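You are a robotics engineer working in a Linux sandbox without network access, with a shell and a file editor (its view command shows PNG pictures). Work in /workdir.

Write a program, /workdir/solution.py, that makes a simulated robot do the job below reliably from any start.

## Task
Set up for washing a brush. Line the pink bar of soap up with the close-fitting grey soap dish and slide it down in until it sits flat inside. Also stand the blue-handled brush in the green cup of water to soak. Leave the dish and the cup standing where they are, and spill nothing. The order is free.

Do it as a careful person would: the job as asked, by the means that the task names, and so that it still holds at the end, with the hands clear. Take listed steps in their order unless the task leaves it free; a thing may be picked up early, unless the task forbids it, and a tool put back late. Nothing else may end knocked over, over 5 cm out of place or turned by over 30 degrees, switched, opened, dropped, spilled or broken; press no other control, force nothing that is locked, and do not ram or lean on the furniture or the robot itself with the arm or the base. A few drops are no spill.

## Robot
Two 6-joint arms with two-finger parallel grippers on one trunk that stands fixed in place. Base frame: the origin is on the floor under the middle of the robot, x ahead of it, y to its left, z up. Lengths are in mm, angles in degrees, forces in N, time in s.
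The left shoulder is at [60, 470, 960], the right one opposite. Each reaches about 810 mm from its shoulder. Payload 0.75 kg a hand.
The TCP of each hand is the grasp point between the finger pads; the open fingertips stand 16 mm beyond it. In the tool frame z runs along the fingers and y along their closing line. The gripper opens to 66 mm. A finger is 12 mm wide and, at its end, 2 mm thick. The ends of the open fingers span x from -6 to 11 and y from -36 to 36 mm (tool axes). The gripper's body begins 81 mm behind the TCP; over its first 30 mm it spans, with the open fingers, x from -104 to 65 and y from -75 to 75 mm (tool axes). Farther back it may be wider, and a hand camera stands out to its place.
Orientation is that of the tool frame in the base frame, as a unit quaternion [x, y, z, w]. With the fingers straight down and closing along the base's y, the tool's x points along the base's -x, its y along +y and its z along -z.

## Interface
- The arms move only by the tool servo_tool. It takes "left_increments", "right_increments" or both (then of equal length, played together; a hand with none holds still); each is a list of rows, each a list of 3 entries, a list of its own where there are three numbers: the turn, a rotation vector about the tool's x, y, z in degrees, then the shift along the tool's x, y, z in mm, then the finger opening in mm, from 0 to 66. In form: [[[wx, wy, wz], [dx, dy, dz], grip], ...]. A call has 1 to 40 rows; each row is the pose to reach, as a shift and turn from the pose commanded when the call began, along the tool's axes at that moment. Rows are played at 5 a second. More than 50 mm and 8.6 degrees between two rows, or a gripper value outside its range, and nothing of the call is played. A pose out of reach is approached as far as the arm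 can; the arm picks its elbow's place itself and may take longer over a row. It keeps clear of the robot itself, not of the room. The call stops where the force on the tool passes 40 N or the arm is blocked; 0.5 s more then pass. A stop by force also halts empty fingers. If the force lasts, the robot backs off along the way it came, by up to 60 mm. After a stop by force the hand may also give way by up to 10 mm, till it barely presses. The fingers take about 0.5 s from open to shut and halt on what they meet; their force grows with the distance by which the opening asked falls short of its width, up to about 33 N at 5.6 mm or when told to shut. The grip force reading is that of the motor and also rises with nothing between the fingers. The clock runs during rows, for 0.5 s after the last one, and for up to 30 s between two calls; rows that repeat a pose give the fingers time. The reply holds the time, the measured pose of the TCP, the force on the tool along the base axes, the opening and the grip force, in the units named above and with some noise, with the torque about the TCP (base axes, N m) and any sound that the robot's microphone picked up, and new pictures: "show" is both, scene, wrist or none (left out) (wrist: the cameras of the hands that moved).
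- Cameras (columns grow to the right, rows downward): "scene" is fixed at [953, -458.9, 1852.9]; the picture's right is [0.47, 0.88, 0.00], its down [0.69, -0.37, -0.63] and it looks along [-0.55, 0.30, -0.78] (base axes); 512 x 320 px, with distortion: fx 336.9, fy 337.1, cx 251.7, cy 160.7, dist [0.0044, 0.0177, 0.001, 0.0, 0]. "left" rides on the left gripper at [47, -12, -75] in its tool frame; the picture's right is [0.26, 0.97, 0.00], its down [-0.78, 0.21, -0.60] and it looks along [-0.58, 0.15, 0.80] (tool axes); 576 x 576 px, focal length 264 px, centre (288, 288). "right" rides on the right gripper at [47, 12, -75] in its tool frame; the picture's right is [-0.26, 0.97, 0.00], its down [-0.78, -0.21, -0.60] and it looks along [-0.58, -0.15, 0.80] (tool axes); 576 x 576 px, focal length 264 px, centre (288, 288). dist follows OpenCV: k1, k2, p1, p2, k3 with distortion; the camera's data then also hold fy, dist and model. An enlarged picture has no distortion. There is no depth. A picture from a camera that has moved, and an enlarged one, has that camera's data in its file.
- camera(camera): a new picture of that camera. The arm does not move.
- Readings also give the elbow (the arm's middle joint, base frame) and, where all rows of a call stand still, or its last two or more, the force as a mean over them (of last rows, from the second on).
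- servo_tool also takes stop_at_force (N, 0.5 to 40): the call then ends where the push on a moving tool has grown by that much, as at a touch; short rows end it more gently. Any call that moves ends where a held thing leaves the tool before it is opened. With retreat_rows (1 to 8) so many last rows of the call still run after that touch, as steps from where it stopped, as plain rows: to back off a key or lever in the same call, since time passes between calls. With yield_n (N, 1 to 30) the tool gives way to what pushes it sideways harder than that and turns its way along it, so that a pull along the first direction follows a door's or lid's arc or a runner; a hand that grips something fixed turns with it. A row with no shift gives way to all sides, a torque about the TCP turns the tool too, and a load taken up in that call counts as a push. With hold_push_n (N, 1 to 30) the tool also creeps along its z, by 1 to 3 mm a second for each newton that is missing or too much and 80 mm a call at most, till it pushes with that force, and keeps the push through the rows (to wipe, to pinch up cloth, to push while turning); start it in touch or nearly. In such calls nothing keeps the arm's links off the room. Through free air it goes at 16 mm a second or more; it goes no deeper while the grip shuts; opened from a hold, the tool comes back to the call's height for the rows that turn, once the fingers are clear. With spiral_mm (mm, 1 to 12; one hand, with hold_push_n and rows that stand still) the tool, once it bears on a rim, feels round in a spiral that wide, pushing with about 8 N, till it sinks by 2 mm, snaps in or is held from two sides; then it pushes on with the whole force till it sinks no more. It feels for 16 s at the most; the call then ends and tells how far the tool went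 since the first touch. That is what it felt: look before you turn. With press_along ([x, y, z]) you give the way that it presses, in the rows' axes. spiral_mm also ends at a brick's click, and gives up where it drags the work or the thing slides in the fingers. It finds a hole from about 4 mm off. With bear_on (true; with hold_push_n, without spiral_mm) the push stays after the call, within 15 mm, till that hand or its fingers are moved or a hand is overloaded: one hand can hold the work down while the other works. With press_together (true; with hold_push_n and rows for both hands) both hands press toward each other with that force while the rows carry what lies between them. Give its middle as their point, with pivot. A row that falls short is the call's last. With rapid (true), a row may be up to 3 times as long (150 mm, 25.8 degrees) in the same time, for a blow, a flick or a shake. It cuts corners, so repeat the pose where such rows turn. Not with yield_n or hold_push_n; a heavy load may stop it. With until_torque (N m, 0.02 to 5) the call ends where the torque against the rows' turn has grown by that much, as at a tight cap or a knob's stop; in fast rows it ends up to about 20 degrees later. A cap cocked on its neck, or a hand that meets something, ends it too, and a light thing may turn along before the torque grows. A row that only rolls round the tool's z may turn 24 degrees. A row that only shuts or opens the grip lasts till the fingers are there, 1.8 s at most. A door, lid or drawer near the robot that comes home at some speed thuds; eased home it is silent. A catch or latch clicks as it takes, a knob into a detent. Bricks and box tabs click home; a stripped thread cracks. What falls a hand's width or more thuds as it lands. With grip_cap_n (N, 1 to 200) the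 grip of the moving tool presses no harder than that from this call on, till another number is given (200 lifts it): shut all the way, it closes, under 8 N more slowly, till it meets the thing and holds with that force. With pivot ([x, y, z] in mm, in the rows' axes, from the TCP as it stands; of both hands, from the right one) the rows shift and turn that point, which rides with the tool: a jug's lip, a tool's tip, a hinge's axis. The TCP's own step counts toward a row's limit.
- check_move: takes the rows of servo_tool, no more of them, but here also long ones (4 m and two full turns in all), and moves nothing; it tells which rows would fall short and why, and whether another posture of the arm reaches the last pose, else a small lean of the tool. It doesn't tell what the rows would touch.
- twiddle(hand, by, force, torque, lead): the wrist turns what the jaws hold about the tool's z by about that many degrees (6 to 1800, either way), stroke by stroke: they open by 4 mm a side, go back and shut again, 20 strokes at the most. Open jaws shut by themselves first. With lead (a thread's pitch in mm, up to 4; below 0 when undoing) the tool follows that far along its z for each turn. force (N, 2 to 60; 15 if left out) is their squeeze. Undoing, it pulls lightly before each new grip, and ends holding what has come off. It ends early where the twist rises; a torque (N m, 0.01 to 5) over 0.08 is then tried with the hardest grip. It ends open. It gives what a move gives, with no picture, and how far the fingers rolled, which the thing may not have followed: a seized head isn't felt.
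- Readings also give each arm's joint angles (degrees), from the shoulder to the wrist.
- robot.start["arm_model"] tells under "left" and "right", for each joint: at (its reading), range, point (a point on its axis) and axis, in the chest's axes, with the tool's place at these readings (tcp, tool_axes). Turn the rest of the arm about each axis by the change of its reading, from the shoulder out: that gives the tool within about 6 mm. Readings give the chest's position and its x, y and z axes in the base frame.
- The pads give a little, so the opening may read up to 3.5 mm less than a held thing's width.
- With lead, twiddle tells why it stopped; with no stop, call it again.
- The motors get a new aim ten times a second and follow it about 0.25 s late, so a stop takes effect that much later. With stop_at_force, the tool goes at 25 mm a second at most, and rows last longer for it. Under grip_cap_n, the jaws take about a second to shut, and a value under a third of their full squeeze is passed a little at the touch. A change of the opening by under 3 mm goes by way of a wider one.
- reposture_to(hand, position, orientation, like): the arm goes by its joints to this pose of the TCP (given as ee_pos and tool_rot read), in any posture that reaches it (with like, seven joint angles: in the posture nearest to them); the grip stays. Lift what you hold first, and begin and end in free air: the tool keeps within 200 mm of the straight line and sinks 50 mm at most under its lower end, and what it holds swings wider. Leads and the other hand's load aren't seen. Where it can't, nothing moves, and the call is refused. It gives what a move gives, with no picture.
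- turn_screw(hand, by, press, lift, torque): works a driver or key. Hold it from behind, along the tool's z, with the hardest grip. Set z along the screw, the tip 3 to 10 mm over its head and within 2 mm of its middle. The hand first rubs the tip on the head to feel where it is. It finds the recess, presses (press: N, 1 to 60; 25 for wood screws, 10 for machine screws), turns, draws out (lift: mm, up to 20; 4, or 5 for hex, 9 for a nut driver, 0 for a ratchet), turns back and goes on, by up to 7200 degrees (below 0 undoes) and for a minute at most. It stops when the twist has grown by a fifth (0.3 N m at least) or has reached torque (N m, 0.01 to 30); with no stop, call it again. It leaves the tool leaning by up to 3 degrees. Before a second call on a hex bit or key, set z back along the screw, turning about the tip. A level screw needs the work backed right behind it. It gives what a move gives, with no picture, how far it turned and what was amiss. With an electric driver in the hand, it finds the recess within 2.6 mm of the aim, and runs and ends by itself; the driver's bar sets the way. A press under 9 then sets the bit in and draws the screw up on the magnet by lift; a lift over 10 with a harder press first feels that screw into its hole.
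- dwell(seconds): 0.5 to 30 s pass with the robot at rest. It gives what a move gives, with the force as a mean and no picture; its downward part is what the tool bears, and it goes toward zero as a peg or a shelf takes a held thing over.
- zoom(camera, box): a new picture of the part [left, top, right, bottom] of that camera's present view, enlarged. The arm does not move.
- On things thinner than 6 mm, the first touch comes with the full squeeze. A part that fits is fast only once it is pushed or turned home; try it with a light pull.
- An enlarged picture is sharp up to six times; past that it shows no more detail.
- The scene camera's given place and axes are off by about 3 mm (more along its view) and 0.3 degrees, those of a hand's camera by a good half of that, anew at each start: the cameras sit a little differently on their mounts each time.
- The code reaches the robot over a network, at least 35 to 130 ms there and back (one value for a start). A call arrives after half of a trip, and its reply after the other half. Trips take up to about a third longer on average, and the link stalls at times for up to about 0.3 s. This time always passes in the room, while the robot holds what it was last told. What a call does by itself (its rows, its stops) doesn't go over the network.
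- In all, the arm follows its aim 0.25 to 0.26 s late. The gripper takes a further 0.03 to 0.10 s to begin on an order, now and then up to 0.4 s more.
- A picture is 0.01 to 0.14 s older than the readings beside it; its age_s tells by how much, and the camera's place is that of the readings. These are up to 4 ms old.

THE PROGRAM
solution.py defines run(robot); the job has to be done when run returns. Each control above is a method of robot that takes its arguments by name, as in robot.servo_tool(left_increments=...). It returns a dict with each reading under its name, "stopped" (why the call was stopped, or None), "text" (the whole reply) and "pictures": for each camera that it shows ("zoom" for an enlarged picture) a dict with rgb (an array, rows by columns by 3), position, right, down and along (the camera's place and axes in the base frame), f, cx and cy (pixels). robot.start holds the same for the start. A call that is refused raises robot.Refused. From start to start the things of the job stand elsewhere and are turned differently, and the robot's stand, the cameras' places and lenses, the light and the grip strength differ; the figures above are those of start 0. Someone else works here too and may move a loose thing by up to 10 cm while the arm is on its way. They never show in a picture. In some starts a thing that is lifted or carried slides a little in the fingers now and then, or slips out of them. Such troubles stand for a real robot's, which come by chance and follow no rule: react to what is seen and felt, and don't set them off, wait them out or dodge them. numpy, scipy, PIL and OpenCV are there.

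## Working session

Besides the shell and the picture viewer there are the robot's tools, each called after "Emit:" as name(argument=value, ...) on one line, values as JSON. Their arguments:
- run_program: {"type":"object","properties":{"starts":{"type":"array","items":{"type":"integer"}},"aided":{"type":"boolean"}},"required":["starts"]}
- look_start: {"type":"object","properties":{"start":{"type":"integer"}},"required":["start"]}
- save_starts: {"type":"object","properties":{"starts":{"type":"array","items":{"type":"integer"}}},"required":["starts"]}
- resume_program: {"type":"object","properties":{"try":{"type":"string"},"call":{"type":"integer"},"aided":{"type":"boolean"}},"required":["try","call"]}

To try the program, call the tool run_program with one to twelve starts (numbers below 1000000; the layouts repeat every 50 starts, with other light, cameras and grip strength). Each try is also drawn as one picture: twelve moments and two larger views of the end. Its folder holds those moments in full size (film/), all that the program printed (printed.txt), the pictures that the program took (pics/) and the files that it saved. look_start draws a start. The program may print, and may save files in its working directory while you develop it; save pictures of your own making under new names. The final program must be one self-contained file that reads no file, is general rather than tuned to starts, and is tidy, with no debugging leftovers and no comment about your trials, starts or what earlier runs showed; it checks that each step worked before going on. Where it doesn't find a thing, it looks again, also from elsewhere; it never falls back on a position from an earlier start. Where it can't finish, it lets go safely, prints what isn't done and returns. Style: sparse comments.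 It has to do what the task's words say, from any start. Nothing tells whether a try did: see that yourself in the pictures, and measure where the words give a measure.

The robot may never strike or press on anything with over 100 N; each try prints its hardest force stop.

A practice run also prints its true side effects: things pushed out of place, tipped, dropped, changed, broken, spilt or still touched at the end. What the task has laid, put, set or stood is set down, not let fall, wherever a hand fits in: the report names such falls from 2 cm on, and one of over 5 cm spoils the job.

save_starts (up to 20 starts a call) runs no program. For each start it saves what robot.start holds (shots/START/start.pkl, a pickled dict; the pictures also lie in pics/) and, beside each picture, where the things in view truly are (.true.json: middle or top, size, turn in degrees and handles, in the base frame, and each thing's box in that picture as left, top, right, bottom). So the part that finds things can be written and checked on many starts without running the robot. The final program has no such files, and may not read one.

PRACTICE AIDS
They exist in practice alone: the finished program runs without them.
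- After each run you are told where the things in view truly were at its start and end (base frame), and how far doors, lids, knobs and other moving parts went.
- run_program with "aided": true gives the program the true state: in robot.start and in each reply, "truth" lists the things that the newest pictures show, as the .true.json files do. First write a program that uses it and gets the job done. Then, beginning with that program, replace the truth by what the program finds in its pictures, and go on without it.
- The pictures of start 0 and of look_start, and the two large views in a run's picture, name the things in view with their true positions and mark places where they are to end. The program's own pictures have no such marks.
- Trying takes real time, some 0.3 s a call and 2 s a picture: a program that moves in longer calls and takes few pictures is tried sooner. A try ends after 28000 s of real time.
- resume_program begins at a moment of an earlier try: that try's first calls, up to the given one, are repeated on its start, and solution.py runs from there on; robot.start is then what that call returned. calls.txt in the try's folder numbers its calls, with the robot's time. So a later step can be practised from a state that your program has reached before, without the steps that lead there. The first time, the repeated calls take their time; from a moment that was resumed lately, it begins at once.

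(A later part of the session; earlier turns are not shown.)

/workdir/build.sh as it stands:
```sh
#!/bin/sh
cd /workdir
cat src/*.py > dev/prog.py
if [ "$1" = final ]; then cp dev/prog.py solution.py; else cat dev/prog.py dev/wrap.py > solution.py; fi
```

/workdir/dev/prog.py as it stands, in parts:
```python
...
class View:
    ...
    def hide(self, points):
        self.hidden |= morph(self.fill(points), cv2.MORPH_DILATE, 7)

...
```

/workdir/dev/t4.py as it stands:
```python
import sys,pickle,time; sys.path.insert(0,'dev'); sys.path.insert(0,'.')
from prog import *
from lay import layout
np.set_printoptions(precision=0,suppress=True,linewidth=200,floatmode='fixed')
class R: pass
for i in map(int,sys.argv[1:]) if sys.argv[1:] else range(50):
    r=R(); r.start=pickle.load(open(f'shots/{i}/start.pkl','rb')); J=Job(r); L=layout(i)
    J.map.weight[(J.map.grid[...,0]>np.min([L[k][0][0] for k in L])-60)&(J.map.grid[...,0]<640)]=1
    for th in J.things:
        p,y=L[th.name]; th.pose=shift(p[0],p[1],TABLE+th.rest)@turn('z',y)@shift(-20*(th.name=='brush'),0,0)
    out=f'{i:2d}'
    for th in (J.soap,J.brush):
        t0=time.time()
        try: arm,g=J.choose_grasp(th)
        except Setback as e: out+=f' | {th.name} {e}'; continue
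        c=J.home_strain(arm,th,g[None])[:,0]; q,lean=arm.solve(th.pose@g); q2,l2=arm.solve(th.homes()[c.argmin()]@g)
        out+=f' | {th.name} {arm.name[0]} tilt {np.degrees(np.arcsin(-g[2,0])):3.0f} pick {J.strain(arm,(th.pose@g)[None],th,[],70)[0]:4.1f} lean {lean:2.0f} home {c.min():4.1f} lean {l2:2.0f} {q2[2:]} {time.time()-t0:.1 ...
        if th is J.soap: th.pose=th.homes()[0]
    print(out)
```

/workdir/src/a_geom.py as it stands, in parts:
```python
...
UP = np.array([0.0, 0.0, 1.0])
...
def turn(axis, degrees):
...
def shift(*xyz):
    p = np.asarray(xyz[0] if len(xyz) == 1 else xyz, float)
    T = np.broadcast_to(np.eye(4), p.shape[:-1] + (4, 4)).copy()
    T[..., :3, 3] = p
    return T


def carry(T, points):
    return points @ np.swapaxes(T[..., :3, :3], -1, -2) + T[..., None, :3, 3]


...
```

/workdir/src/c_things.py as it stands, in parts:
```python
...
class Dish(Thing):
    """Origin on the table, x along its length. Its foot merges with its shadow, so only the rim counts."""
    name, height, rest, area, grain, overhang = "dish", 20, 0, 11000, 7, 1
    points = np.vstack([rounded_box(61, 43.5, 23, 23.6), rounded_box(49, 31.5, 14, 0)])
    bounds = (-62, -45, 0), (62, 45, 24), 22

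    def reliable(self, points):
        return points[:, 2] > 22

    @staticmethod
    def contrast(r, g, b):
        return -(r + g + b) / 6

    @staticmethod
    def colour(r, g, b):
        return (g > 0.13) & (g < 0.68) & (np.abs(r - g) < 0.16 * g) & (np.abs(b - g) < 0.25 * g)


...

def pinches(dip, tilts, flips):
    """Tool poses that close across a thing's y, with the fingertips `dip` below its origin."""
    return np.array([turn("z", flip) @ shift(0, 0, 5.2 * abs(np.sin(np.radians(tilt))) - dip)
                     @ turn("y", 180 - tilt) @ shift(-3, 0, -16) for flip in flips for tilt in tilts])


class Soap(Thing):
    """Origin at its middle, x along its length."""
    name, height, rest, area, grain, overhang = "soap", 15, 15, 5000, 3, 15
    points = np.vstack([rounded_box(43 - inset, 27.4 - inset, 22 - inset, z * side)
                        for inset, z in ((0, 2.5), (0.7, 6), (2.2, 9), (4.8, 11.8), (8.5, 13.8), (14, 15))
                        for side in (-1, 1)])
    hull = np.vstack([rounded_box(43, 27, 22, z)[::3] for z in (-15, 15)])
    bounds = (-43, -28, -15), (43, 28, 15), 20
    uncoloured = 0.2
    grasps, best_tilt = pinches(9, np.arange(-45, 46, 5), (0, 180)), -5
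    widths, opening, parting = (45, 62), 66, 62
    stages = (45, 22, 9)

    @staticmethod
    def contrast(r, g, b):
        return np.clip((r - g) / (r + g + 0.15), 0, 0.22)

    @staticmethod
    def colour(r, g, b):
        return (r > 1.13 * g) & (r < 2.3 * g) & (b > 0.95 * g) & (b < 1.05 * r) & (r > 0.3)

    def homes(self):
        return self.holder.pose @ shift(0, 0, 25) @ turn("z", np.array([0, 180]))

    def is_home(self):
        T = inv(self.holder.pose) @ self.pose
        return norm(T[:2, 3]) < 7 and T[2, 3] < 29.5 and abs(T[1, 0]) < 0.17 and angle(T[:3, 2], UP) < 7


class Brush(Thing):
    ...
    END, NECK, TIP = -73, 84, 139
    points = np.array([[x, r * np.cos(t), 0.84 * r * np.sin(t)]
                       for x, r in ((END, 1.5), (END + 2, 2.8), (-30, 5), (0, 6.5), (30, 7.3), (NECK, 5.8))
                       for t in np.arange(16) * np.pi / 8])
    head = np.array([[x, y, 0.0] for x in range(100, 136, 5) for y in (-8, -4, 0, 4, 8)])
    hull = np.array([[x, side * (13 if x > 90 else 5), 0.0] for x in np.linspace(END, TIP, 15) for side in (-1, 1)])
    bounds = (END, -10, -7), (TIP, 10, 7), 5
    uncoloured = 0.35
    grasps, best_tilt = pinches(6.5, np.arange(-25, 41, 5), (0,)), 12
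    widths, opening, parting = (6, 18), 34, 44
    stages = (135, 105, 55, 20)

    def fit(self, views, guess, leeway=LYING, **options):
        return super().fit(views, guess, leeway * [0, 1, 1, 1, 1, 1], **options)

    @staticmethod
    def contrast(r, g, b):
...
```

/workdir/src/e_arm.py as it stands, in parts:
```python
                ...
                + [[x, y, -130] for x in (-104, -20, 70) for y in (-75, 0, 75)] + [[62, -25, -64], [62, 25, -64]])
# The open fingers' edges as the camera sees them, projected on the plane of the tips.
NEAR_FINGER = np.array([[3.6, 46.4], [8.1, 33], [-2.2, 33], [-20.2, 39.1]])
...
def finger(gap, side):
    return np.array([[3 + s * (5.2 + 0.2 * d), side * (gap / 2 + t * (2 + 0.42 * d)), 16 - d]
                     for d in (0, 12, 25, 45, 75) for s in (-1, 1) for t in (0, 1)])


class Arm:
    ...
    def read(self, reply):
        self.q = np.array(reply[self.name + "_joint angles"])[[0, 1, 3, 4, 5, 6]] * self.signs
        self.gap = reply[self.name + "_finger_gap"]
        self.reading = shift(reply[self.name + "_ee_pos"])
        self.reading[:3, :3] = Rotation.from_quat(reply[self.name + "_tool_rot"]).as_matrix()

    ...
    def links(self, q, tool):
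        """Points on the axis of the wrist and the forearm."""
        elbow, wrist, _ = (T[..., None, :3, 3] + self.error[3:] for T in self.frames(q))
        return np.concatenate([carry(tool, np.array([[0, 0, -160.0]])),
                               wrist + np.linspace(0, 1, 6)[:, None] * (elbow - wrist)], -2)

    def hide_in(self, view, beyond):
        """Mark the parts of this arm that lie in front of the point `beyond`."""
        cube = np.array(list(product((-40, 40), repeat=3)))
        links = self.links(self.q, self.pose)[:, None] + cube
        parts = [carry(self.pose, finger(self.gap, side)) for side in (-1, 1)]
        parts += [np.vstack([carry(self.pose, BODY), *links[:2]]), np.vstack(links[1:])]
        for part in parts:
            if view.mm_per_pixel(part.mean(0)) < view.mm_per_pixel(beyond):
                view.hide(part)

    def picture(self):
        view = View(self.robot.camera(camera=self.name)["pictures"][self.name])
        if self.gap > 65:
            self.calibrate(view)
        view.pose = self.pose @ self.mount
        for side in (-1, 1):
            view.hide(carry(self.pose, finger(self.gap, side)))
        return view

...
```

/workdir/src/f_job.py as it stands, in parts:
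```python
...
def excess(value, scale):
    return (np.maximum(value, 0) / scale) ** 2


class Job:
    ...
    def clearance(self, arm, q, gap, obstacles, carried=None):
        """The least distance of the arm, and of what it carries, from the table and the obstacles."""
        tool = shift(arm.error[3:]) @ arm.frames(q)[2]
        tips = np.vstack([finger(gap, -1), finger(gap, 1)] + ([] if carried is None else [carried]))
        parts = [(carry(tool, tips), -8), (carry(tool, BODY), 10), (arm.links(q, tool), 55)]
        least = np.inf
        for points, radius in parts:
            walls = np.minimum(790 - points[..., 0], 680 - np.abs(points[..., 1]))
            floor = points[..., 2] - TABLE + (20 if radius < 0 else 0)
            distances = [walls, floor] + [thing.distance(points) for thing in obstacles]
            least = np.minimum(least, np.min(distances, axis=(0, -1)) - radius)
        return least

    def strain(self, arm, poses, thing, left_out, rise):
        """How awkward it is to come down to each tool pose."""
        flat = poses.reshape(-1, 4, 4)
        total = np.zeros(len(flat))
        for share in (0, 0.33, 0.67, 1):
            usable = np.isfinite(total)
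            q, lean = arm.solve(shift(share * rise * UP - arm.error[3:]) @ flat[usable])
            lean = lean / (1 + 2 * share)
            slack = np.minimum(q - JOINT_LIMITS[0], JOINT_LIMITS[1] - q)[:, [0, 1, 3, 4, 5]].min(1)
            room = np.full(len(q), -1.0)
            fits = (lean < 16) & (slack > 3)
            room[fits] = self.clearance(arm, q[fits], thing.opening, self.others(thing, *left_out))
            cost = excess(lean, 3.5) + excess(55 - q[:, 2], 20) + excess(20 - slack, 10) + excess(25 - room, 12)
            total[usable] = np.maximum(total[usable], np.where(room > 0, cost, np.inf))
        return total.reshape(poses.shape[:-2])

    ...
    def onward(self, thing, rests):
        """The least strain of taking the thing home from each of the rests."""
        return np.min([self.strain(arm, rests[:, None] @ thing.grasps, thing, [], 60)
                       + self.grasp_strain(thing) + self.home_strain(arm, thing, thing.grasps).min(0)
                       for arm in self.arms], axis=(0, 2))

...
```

View /workdir/v.png

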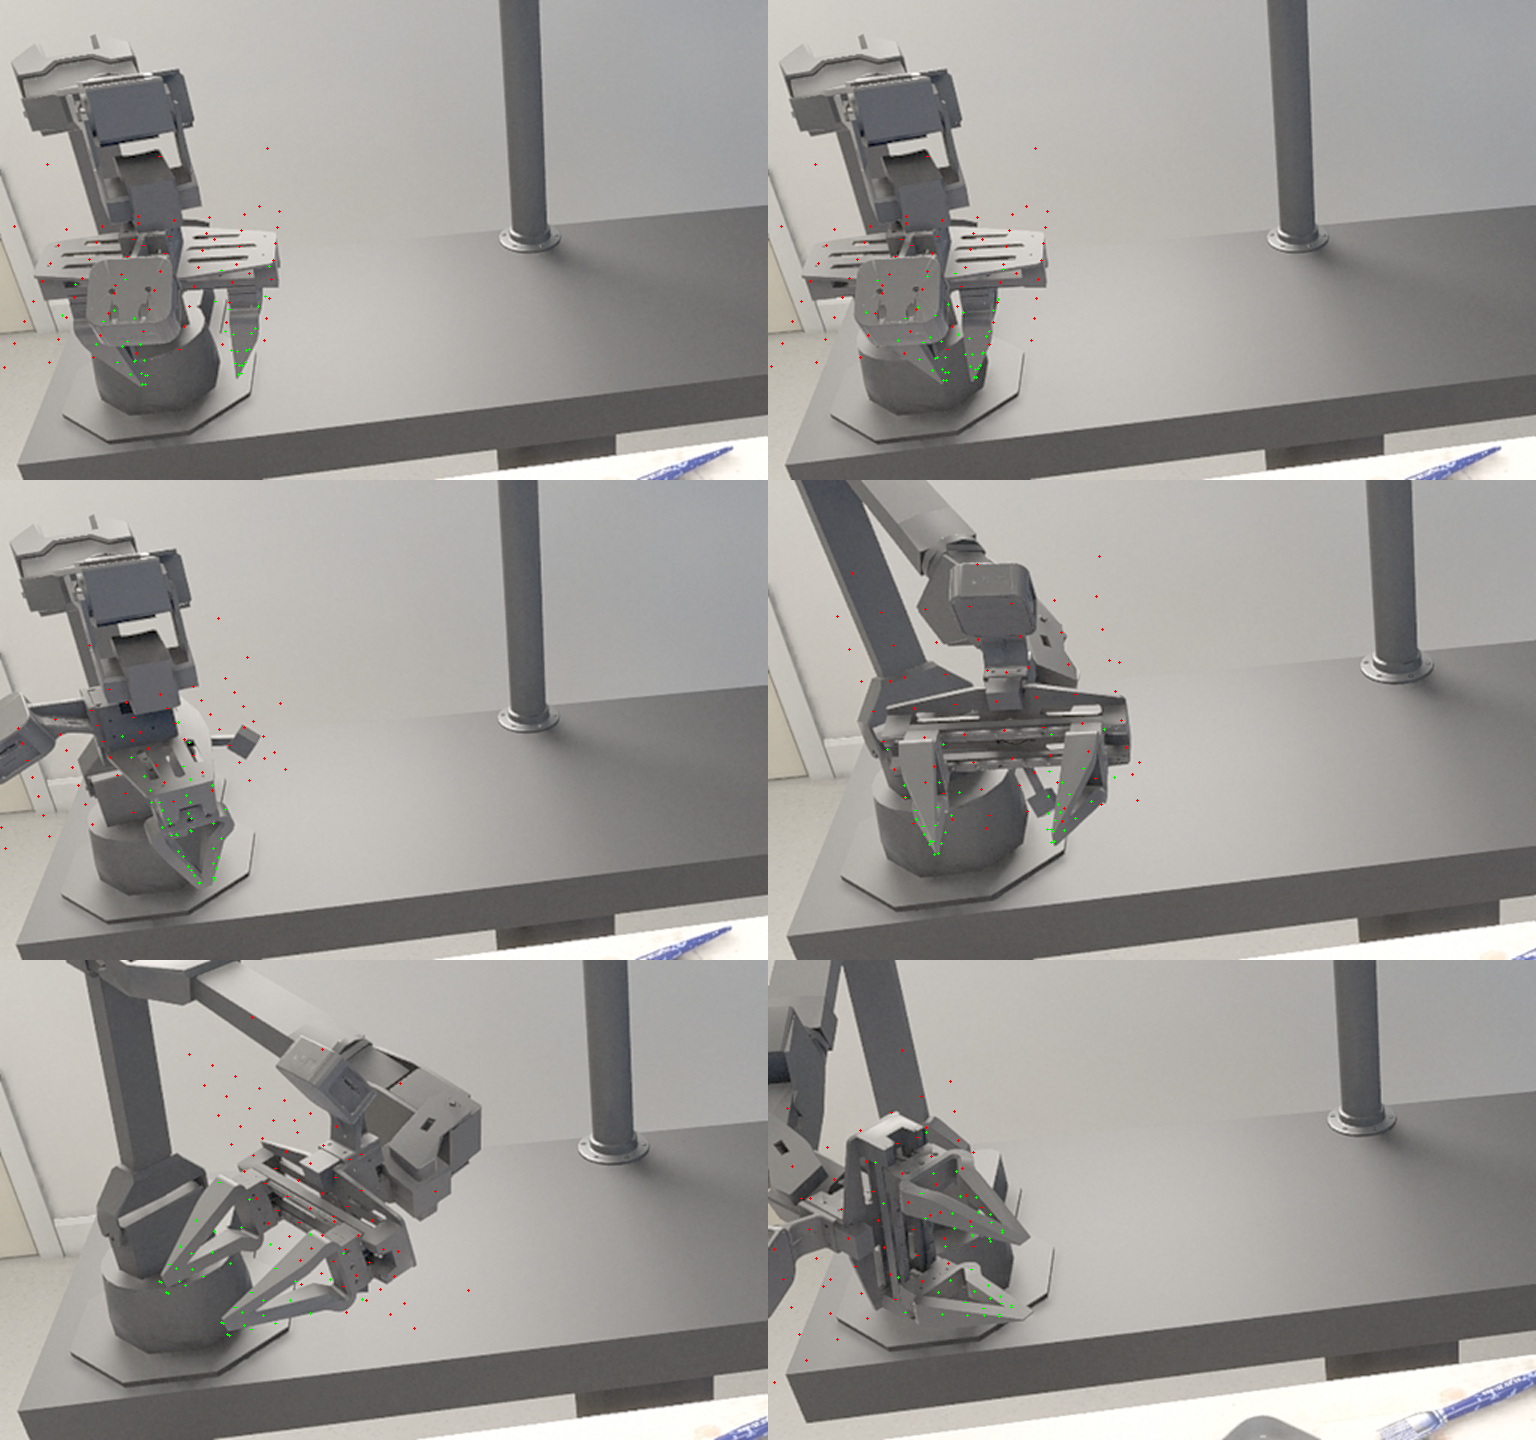

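View /workdir/w.png

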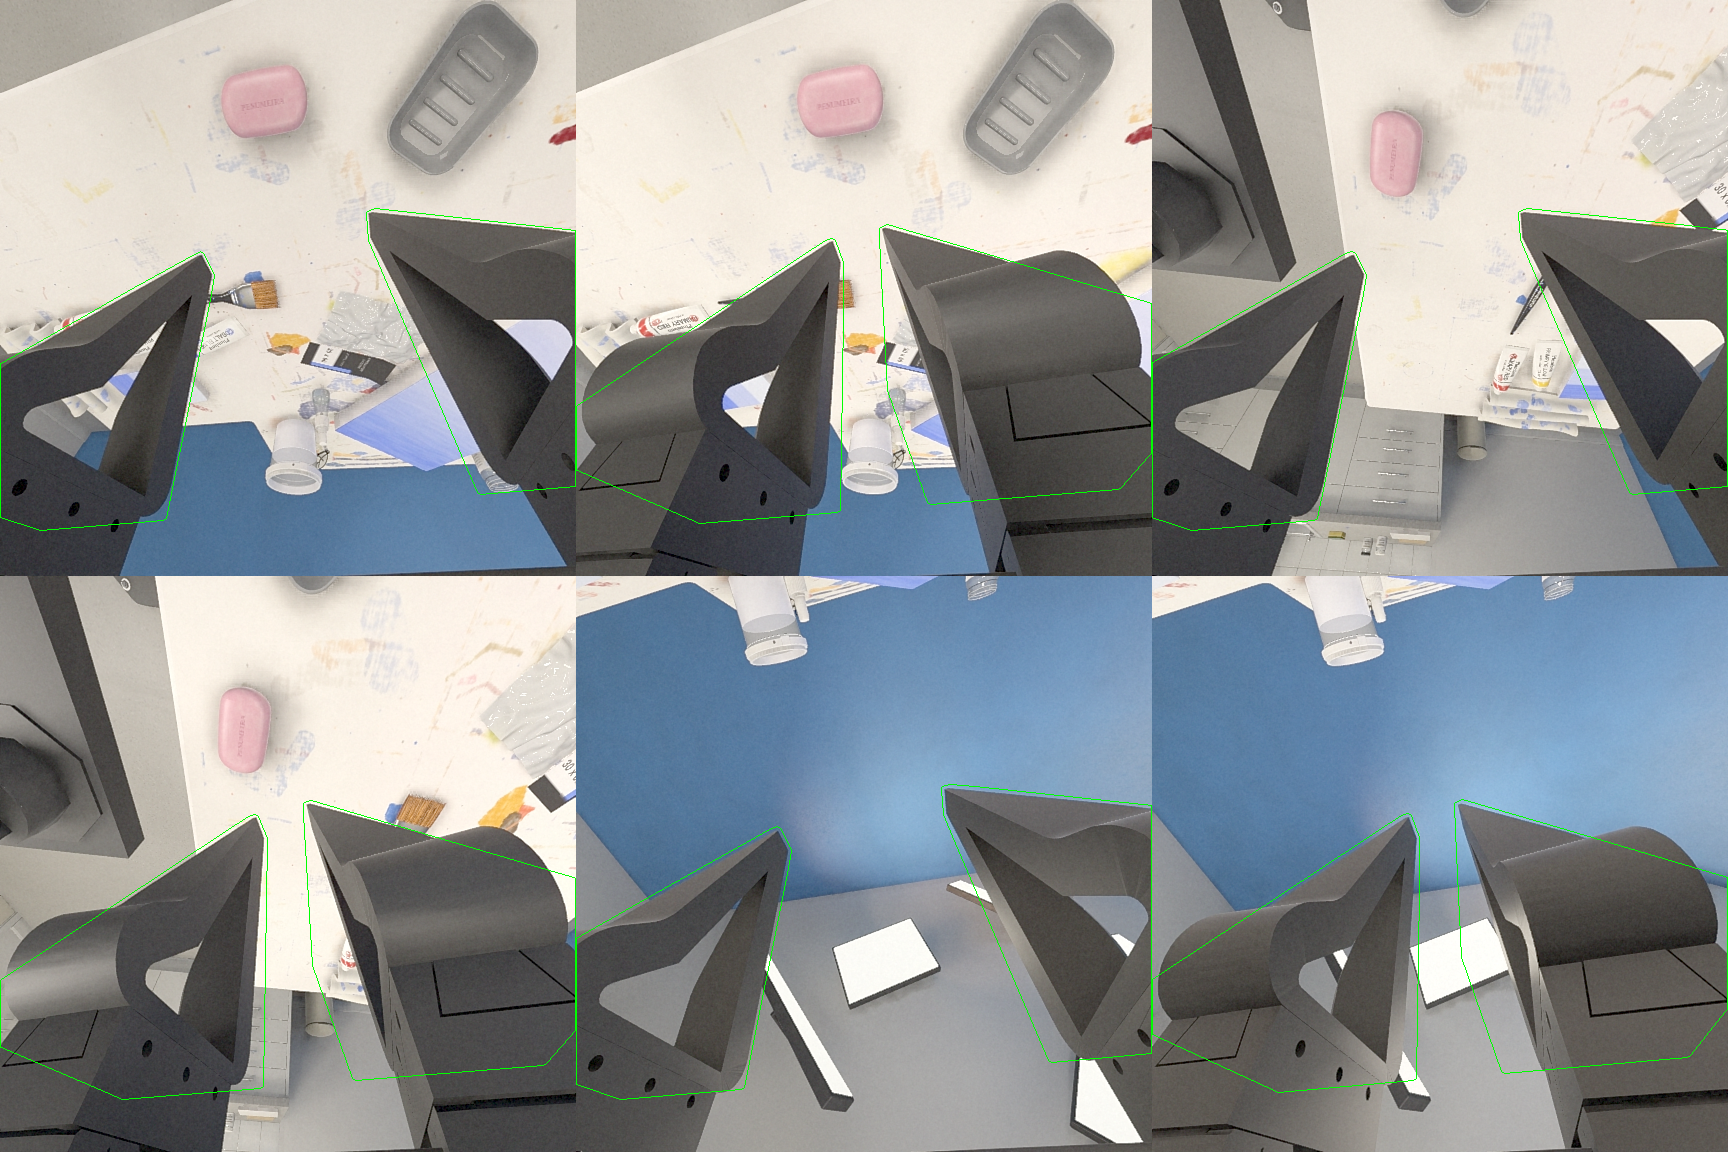

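```bash
cd /workdir; python - <<'E'
def sub(f,a,b,n=1):
    s=open(f).read(); assert s.count(a)>=1,(f,a); open(f,'w').write(s.replace(a,b))
s=open('src/e_arm.py').read()
i,j=s.index("BODY = "),s.index("# The open fingers")
s=s[:i]+'''RAIL = np.array([*product((-20, 22), np.linspace(-75, 75, 9), (-81, -97, -113)), *product((-20, 22), (-35, 35), [-135])])
BRACKET = np.array([[x, y, z] for x, z in ((-104, -93), (-83, -101), (-62, -110), (-118, -122), (-30, -120), (-85, -138))
                    for y in (-23, 0, 23)])
CAMERA = np.array(list(product((44, 64), (-22, 22), (-73, -92))))
BODY = np.vstack([RAIL, BRACKET, CAMERA])
'''+s[j:]
s=s.replace('''    return np.array([[3 + s * (5.2 + 0.2 * d), side * (gap / 2 + t * (2 + 0.42 * d)), 16 - d]
                     for d in (0, 12, 25, 45, 75) for s in (-1, 1) for t in (0, 1)])''','''    sections = (16, 5.2, 2), (4, 7.6, 7), (-9, 10.2, 12.5), (-29, 14.2, 22), (-48, 21, 38), (-78, 20, 40)
    return np.array([[3 + s * half, side * (gap / 2 + t * thick), z]
                     for z, half, thick in sections for s in (-1, 1) for t in (0, 1)])''')
s=s.replace('''        parts = [carry(self.pose, finger(self.gap, side)) for side in (-1, 1)]
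        parts += [np.vstack([carry(self.pose, BODY), *links[:2]]), np.vstack(links[1:])]
        for part in parts:''','''        parts = [carry(self.pose, part) for part in (finger(self.gap, -1), finger(self.gap, 1), RAIL, BRACKET, CAMERA)]
        for part in parts + [np.vstack(links[:2]), np.vstack(links[1:])]:''')
s=s.replace("product((-40, 40), repeat=3)","product((-32, 32), repeat=3)")
s=s.replace('''            view.hide(carry(self.pose, finger(self.gap, side)))
''','''            for part in (finger(self.gap, side)[:16], finger(self.gap, side)[12:]):
                view.hide(carry(self.pose, part))
''')
open('src/e_arm.py','w').write(s)
sub('src/c_things.py','''def pinches(dip, tilts, flips):
    """Tool poses that close across a thing's y, with the fingertips `dip` below its origin."""
    return np.array([turn("z", flip) @ shift(0, 0, 5.2 * abs(np.sin(np.radians(tilt))) - dip)
                     @ turn("y", 180 - tilt) @ shift(-3, 0, -16) for flip in flips for tilt in tilts])
''','''FLIPS, TILTS = np.array(list(product((0, 180), range(-40, 51, 5)))).T


def pinches(dip):
    """Tool poses that close across a thing's y, with the fingertips `dip` below its origin."""
    tips = shift(np.outer(5.2 * np.abs(np.sin(np.radians(TILTS))) - dip, UP))
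    return turn("z", FLIPS) @ tips @ turn("y", 180 - TILTS) @ shift(-3, 0, -16)
''')
sub('src/c_things.py','grasps, best_tilt = pinches(9, np.arange(-45, 46, 5), (0, 180)), -5','grasps, grasp_strain = pinches(9), ((TILTS + 5) / 24) ** 2')
sub('src/c_things.py','grasps, best_tilt = pinches(6.5, np.arange(-25, 41, 5), (0,)), 12','grasps, grasp_strain = pinches(6.5), np.where(FLIPS, 2 + ((TILTS + 10) / 24) ** 2, ((TILTS - 12) / 24) ** 2)')
sub('src/f_job.py','''    @staticmethod
    def grasp_strain(thing):
        tilts = np.degrees(np.arcsin(-thing.grasps[:, 2, 0]))
        return ((tilts - thing.best_tilt) / 22) ** 2

''','')
sub('src/f_job.py','self.grasp_strain(thing)','thing.grasp_strain')
sub('src/f_job.py','(carry(tool, BODY), 10), (arm.links(q, tool), 55)','(carry(tool, BODY), 3), (arm.links(q, tool), 45)')
sub('src/f_job.py','excess(25 - room, 12)','excess(30 - room, 11)')
sub('src/f_job.py','''(carry(tool, tips), -8)''','''(carry(tool, tips), -6)''')
sub('src/f_job.py','''(20 if radius < 0 else 0)''','''(28 if radius < 0 else 0)''')
sub('dev/t4.py',"tilt {np","{'F' if g[1,1]<0 else ' '} tilt {np")
sub('dev/t4.py',"""{'F' if g[1,1]<0 else ' '}""",'''{"F" if g[1,1]<0 else " "}''')
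E
./build.sh; python dev/t4.py
```

```text
 0 | soap r F tilt  -5 pick  0.0 lean  0 home  0.0 lean  0 [79. -1. 76. -8.] 0.0s | brush r F tilt  40 pick  2.9 lean  2 home  inf lean 90 [  31.  180.   10. -152.] 6.2s
 1 | soap r F tilt -10 pick  0.0 lean  0 home  1.4 lean  1 [36. 10. 89. 92.] 0.0s | brush l   tilt  10 pick  0.0 lean  0 home  0.0 lean  0 [118.  81.  46.  71.] 0.1s
 2 | soap r   tilt  15 pick  0.0 lean  0 home  0.2 lean  0 [52.  1. 67. -2.] 0.0s | brush l   tilt -15 pick  2.1 lean  2 home  0.7 lean  0 [ 98. 106.  66.  49.] 0.1s
 3 | soap r   tilt -35 pick  0.2 lean  0 home  0.2 lean  0 [ 51.  29.  57. 123.] 0.0s | brush l   tilt  15 pick  0.0 lean  0 home  0.0 lean  0 [ 88. -55.  88. -67.] 0.1s
 4 | soap r F tilt -35 pick  0.0 lean  0 home  2.0 lean  1 [  36.  -30.   65. -120.] 0.0s | brush l   tilt   0 pick  6.7 lean  0 home  0.0 lean  0 [87. 80. 68. 68.] 2.0s
 5 | soap r   tilt  15 pick  0.0 lean  0 home  0.0 lean  0 [ 60.   3.  64. -10.] 0.0s | brush l   tilt   5 pick  0.1 lean  0 home  0.0 lean  0 [ 75. -73.  63. -80.] 0.1s
 6 | soap r   tilt -35 pick  0.0 lean  0 home  0.1 lean  0 [  54.  -23.   49. -139.] 0.0s | brush l   tilt -10 pick  0.9 lean  0 home  0.0 lean  0 [ 88. -80.  91. -59.] 0.1s
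 7 | soap r F tilt -10 pick  0.0 lean  0 home  1.1 lean  0 [ 37. -10.  88. -97.] 0.0s | brush l   tilt  10 pick  0.0 lean  0 home  0.0 lean  0 [ 84. -66.  71. -76.] 0.1s
 8 | soap r   tilt -35 pick  0.0 lean  0 home  1.8 lean  0 [ 36.  22.  58. 140.] 0.0s | brush l   tilt  -5 pick  6.9 lean  0 home  0.0 lean  0 [ 85. -73.  94. -61.] 4.2s
 9 | soap r   tilt  -5 pick  0.0 lean  0 home  0.0 lean  0 [  83.   -3.   65. -147.] 0.0s | brush l   tilt -15 pick  3.6 lean  5 home  0.7 lean  0 [82. 95. 76. 59.] 0.1s
10 | soap r   tilt  -5 pick  0.0 lean  0 home  0.0 lean  0 [ 83.  -5.  69. -95.] 0.0s | brush l   tilt  10 pick  0.0 lean  0 home  0.0 lean  0 [ 82. -66.  72. -76.] 0.1s
11 | soap it cannot be reached | brush l   tilt -15 pick  2.1 lean  3 home  0.7 lean  0 [  89. -127.   44.  -42.] 0.1s
12 | soap r   tilt -20 pick  0.0 lean  0 home  0.0 lean  0 [  59.  -16.   65. -127.] 0.0s | brush l F tilt  10 pick  1.9 lean  2 home  0.5 lean  0 [  97.   90.   76. -123.] 0.1s
13 | soap r   tilt -35 pick  0.0 lean  0 home  0.8 lean  0 [ 45.  28.  59. 126.] 0.0s | brush l   tilt  10 pick  0.0 lean  0 home  0.0 lean  0 [129.  82.  47.  68.] 0.1s
14 | soap r F tilt   5 pick  0.0 lean  0 home  0.1 lean  0 [ 55.   1.  77. -10.] 0.0s | brush r   tilt   5 pick  0.0 lean  0 home  1.1 lean  0 [ 55.  52.  23. 122.] 0.2s
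15 | soap r   tilt -20 pick  0.0 lean  0 home  1.1 lean  0 [ 41.  19.  81. 106.] 0.1s | brush l   tilt   0 pick  0.5 lean  0 home  0.0 lean  0 [ 133. -118.   38.  -44.] 0.1s
16 | soap r   tilt -10 pick  0.0 lean  0 home  0.0 lean  0 [ 61.   6.  71. 142.] 0.0s | brush l   tilt  10 pick  0.0 lean  0 home  0.0 lean  0 [ 81. -68.  64. -81.] 0.1s
17 | soap r   tilt   5 pick  0.0 lean  0 home  0.0 lean  0 [63. -1. 73. 13.] 0.0s | brush l F tilt  -5 pick  0.0 lean  0 home  0.0 lean  0 [ 76. -67.  87. 109.] 0.1s
18 | soap r   tilt -30 pick  0.1 lean  0 home  1.9 lean  2 [ 36.  26.  69. 121.] 0.0s | brush l F tilt   5 pick  0.2 lean  0 home  0.1 lean  0 [ 125.  125.   41. -141.] 0.1s
19 | soap r   tilt  20 pick  0.0 lean  0 home  0.0 lean  0 [58. -6. 60. 18.] 0.0s | brush l   tilt  10 pick  0.0 lean  0 home  0.0 lean  0 [ 80. -60.  90. -68.] 0.1s
20 | soap r F tilt -10 pick  0.0 lean  0 home  0.3 lean  0 [51. 10. 83. 90.] 0.0s | brush l   tilt  10 pick  0.0 lean  0 home  0.0 lean  0 [ 81. -67.  68. -79.] 0.1s
21 | soap r F tilt -35 pick  0.0 lean  0 home  5.9 lean  7 [ 36. -36.  76. -94.] 5.5s | brush l   tilt  10 pick  0.0 lean  0 home  0.0 lean  0 [ 74.  65.  35. 101.] 0.1s
22 | soap r   tilt -20 pick  0.0 lean  0 home  0.4 lean  0 [  50.  -18.   74. -115.] 0.0s | brush l   tilt -15 pick  2.3 lean  3 home  0.7 lean  0 [ 94.  79. 100.  53.] 0.1s
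23 | soap r F tilt -15 pick  0.0 lean  0 home  inf lean 18 [  36.  -16.   67. -101.] 5.0s | brush l   tilt   0 pick  0.2 lean  0 home  0.0 lean  0 [ 102. -106.   34.  -59.] 0.2s
24 | soap r F tilt  20 pick  0.0 lean  0 home  0.4 lean  0 [ 50.   4.  63. -12.] 0.0s | brush l   tilt  10 pick  0.0 lean  0 home  0.0 lean  0 [ 79. -65.  73. -77.] 0.1s
25 | soap r F tilt  -5 pick  0.0 lean  0 home  0.0 lean  0 [78.  5. 72. 83.] 0.0s | brush l   tilt  10 pick  0.0 lean  0 home  0.0 lean  0 [119.  84.  40.  72.] 0.2s
26 | soap r F tilt -10 pick  0.0 lean  0 home  0.1 lean  0 [  69.   -5.   66. -154.] 0.0s | brush l   tilt  10 pick  0.0 lean  0 home  0.0 lean  0 [94. 75. 37. 86.] 0.1s
27 | soap r   tilt -35 pick  0.0 lean  0 home  0.9 lean  0 [ 45.  24.  56. 135.] 0.0s | brush l   tilt -15 pick  1.8 lean  2 home  0.7 lean  0 [112. 102.  74.  45.] 0.1s
28 | soap r   tilt  -5 pick  0.0 lean  0 home  0.0 lean  0 [ 64.   4.  75. 119.] 0.0s | brush l   tilt -10 pick  2.2 lean  3 home  0.0 lean  0 [ 77. -82.  89. -64.] 0.2s
29 | soap r   tilt -25 pick  0.0 lean  0 home  inf lean 44 [36. 31. 38. 87.] 9.5s | brush l   tilt -10 pick  1.0 lean  0 home  0.0 lean  0 [ 99. -80.  91. -54.] 0.1s
30 | soap r F tilt   0 pick  0.0 lean  0 home  0.0 lean  0 [58. -0. 80.  2.] 0.0s | brush l   tilt  25 pick  1.1 lean  0 home  0.0 lean  0 [ 83. -49.  63. -95.] 0.1s
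31 | soap r   tilt  -5 pick  0.0 lean  0 home  0.0 lean  0 [65.  5. 77. 90.] 0.0s | brush l   tilt -10 pick  0.0 lean  0 home  0.0 lean  0 [ 78. -79.  95. -63.] 0.1s
32 | soap r   tilt -15 pick  0.0 lean  0 home  0.2 lean  0 [  53.  -14.   76. -112.] 0.0s | brush l   tilt  10 pick  0.0 lean  0 home  0.0 lean  0 [ 80. -66.  73. -77.] 0.1s
33 | soap r F tilt -35 pick  0.0 lean  0 home  3.1 lean  4 [ 36.  34.  69. 108.] 0.0s | brush l   tilt  10 pick  0.0 lean  0 home  0.0 lean  0 [ 77.  65.  32. 101.] 0.1s
34 | soap r   tilt  -5 pick  0.0 lean  0 home  0.0 lean  0 [59. -1. 85. -6.] 0.0s | brush l   tilt  10 pick  0.0 lean  0 home  0.0 lean  0 [ 78. -68.  49. -90.] 0.1s
35 | soap r F tilt -25 pick  0.2 lean  0 home 16.6 lean 14 [ 36. -26.  73. -92.] 6.3s | brush l   tilt   0 pick  0.3 lean  0 home  0.0 lean  0 [119. 108.  41.  52.] 0.1s
36 | soap r   tilt -40 pick  0.7 lean  0 home  3.3 lean  4 [ 36.  39.  68. 105.] 9.2s | brush l   tilt  10 pick  0.0 lean  0 home  0.0 lean  0 [ 77. -60.  91. -69.] 0.1s
37 | soap r   tilt  25 pick  0.0 lean  0 home  2.4 lean  3 [ 36. -24.  77.  71.] 0.0s | brush l   tilt  10 pick  0.0 lean  0 home  0.0 lean  0 [ 83. -61.  88. -68.] 0.1s
38 | soap r   tilt -10 pick  0.0 lean  0 home  0.0 lean  0 [ 59.   5.  71. 148.] 0.0s | brush l   tilt  40 pick  1.1 lean  0 home  0.0 lean  0 [ 84.  22.  55. 136.] 0.1s
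39 | soap r F tilt -30 pick  0.0 lean  0 home  0.6 lean  0 [ 47.  28.  70. 110.] 0.0s | brush l   tilt -10 pick  0.4 lean  0 home  0.0 lean  0 [110. 121.  49.  41.] 0.1s
40 | soap r   tilt -20 pick  0.0 lean  0 home  1.6 lean  1 [ 36.  19.  80. 111.] 0.0s | brush l   tilt   0 pick  0.0 lean  0 home  0.0 lean  0 [71. 87. 31. 83.] 0.1s
41 | soap r   tilt -20 pick  0.0 lean  0 home  0.3 lean  0 [ 51.  19.  75. 107.] 0.0s | brush l   tilt  10 pick  0.0 lean  0 home  0.0 lean  0 [100. -60.  87. -61.] 0.1s
42 | soap r   tilt  -5 pick  0.0 lean  0 home  inf lean 19 [36.  5. 70. 92.] 12.3s | brush l   tilt  10 pick  0.0 lean  0 home  0.0 lean  0 [ 79. -68.  57. -85.] 0.1s
43 | soap r   tilt -20 pick  0.1 lean  0 home  0.0 lean  0 [  91.  -21.   55. -112.] 0.0s | brush l   tilt   0 pick  0.0 lean  0 home  0.0 lean  0 [112. -78.  76. -56.] 0.1s
44 | soap r F tilt  -5 pick  0.0 lean  0 home  0.0 lean  0 [ 63.   4.  74. 131.] 0.0s | brush l   tilt -15 pick  2.3 lean  0 home  0.7 lean  0 [119.  98.  79.  42.] 0.1s
45 | soap r   tilt  -5 pick  0.0 lean  0 home  0.0 lean  0 [69.  5. 76. 74.] 0.0s | brush l   tilt  10 pick  0.0 lean  0 home  0.0 lean  0 [ 79. -66.  71. -78.] 0.1s
46 | soap r   tilt -25 pick  0.0 lean  0 home  0.2 lean  0 [  52.  -15.   60. -144.] 0.0s | brush l   tilt  10 pick  0.0 lean  0 home  0.0 lean  0 [ 81. -67.  68. -79.] 0.1s
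47 | soap r   tilt -10 pick  0.0 lean  0 home  0.0 lean  0 [ 58.   9.  74. 122.] 0.0s | brush l   tilt  10 pick  0.0 lean  0 home  0.0 lean  0 [ 84. -69.  60. -81.] 0.1s
48 | soap r F tilt -30 pick 11.9 lean 11 home  1.8 lean  1 [  36.  -22.   65. -132.] 1.9s | brush l F tilt  25 pick  3.0 lean  4 home  3.3 lean  0 [  85.  101.   86. -127.] 1.1s
49 | soap r F tilt  15 pick  0.0 lean  0 home  0.1 lean  0 [56.  1. 66. -2.] 0.0s | brush l F tilt   5 pick  0.6 lean  0 home  0.1 lean  0 [ 123.   91.   69. -130.] 0.1s
```

Emit:
run_program(starts=[10])

```text
start 10: the program ran to its end; ended at 124 s after 115 calls; force stops 0; side effects: none; picture: runs/008_start10/film.png
truly, at the start (base frame, mm): brush soap middle [394.0, -358.0, 875.0], turned 84.0 degrees; soap dish top [437.0, -177.0, 870.0], turned 137.0 degrees; blue flat brush middle [364.0, 51.0, 866.0], turned -71.0 degrees; mixing cup middle [522.0, 223.0, 910.0], turned -81.0 degrees; blue flat brush bristles middle [398.0, -49.0, 864.0], turned to 0.4 degrees (shut 0.0, open 55.0); soap dish middle [437.0, -177.0, 872.0], turned 137.0 degrees
truly, at the end (base frame, mm): brush soap middle [436.0, -176.0, 884.0], turned 135.0 degrees; soap dish top [437.0, -177.0, 870.0], turned 137.0 degrees; blue flat brush middle [523.0, 190.0, 973.0], turned 90.0 degrees; mixing cup middle [522.0, 223.0, 910.0], turned -81.0 degrees; soap dish middle [437.0, -177.0, 872.0], turned 137.0 degrees; wide flat brush middle [620.0, -548.0, 866.0], turned 83.0 degrees; wide flat brush bristles middle [633.0, -434.0, 866.0], turned to 0.6 degrees (shut 0.0, open 55.0)
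truly, parts that move: blue flat brush bristles turns from 0 (shut) to 55 (open) degrees: 0.4 at the start, 0 to 0.4 on the way, 0.4 at the end; wide flat brush bristles turns from 0 (shut) to 55 (open) degrees: 0.6 at the start, 0.6 to 0.6 on the way, 0.6 at the end
left 44 gap 44.5 force 0.0
   #104 t112.1 follow left miss [ 0.2 -0.0 -0.2  0.0 -0.2 -1.6] lag [-0.11  3.03  0.80 -0.11 -0.02  0.30] q [ -4.9  24.0  81.3 -60.9  80.0 -75.6] F 10 gap 44.5
   #105 t113.5 follow left miss [ 0.2 -0.1  0.2  0.2 -0.2  1.5] lag [-0.16  2.91  0.60  0.49 -0.02 -0.02] q [ -4.9  23.8  81.1 -60.9  80.0 -76.0] F 8 gap 44.5
   #106 t115.1 follow left miss [-0.1 -0.0 -0.2 -0.3 -0.1 -0.6] lag [-0.12  0.80 -0.06  0.34  0.08  0.20] q [ -4.8  23.9  81.4 -61.1  80.1 -75.4] F 4 gap 44.5
#106 RELEASED
   #107 hand left located True err [-1.2  1.4  3.1  7.4  3.8  4.6] mount [ 46.7 -11.0 -74.7] at [ 525.0  262.6 1034.6] 1.9s
   #108 fit brush v2 sup 0.74 vis 2.00 [527.3 181.8 989.7] yaw 89.7 pitch 62.5 roll 8.3 d [ -0.0  -8.0   9.0   7.0 -15.3  -9.2]
   #108 fit brush v2 sup 0.74 vis 2.00 [527.3 182.8 987.8] yaw 89.7 pitch 62.5 roll -0.1 d [  0.0  -9.5  -0.2   8.3  -1.2 -11.6]
   #108 fit brush v2 sup 0.74 vis 2.00 [527.3 182.0 989.2] yaw 89.7 pitch 62.5 roll 4.1 d [ -0.0  -9.1   4.5   6.9  -8.3 -11.1]
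#108 HOME? brush True [  1.2 -41.4 129.7] yaw 89.7 pitch 62.5 roll 8.3
   #109 t120.6 follow left miss [ 0.2 -0.3  0.5  0.1  0.5 -0.2] lag [-0.09  1.59  0.10  0.06 -0.30 -0.40] q [ -0.0 -19.7  90.8   0.2 108.6  -0.5] F 13 gap 44.5
   #111 grip left 66 gap 66.0 force 0.0
   #112 detect dish [(0.93, [442.0, -175.0], 136)]
   #112 fit dish v1 sup 1.00 vis 0.55 [ 442.5 -175.4  860.0] yaw 136.4 pitch -0.0 roll 0.0 d [ 0.0  0.0 -0.1 -0.1  0.0  0.0]
   #113 detect cup [(0.97, [526.0, 223.0], 0)]
   #113 fit cup v1 sup 0.97 vis 1.00 [526.0 223.3 860.0] yaw 0.0 pitch -0.0 roll 0.0 d [ 0.0  0.0  0.0 -0.1  0.1  0.0]
   #114 fit soap v1 sup 0.99 vis 1.00 [ 443.2 -174.7  889.4] yaw 129.7 pitch -4.8 roll -1.7 d [-2.0 -4.7 -6.8 -0.0 -1.0  4.4]
   #114 fit soap v1 sup 0.99 vis 1.00 [ 443.2 -174.7  889.3] yaw -50.2 pitch 4.8 roll 1.7 d [ 2.0  4.7 -6.7 -0.0  1.0  4.3]
#114 HOME? soap True [-0.0 -1.0 29.4] yaw -6.7 pitch -4.8 roll -1.7
   #115 fit brush v1 sup 0.76 vis 1.00 [521.2 184.8 984.6] yaw 92.4 pitch 62.3 roll 1.0 d [ -0.0  -9.7   1.1  11.8   4.8 -10.7]
   #115 fit brush v1 sup 0.68 vis 1.00 [525.5 184.6 984.5] yaw 86.2 pitch 62.5 roll 6.9 d [ -0.0  -8.5   7.4  12.6 -12.8  -8.9]
   #115 fit brush v1 sup 0.88 vis 1.00 [521.2 182.0 990.5] yaw 113.2 pitch 59.5 roll 15.0 d [  0.0  -8.0  16.2   5.3  -2.4 -11.8]
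#115 HOME? brush True [ -4.8 -41.3 130.5] yaw 113.2 pitch 59.5 roll 15.0
Done: the soap lies in the dish and the brush stands in the cup.
cpu 19 calls 115
```

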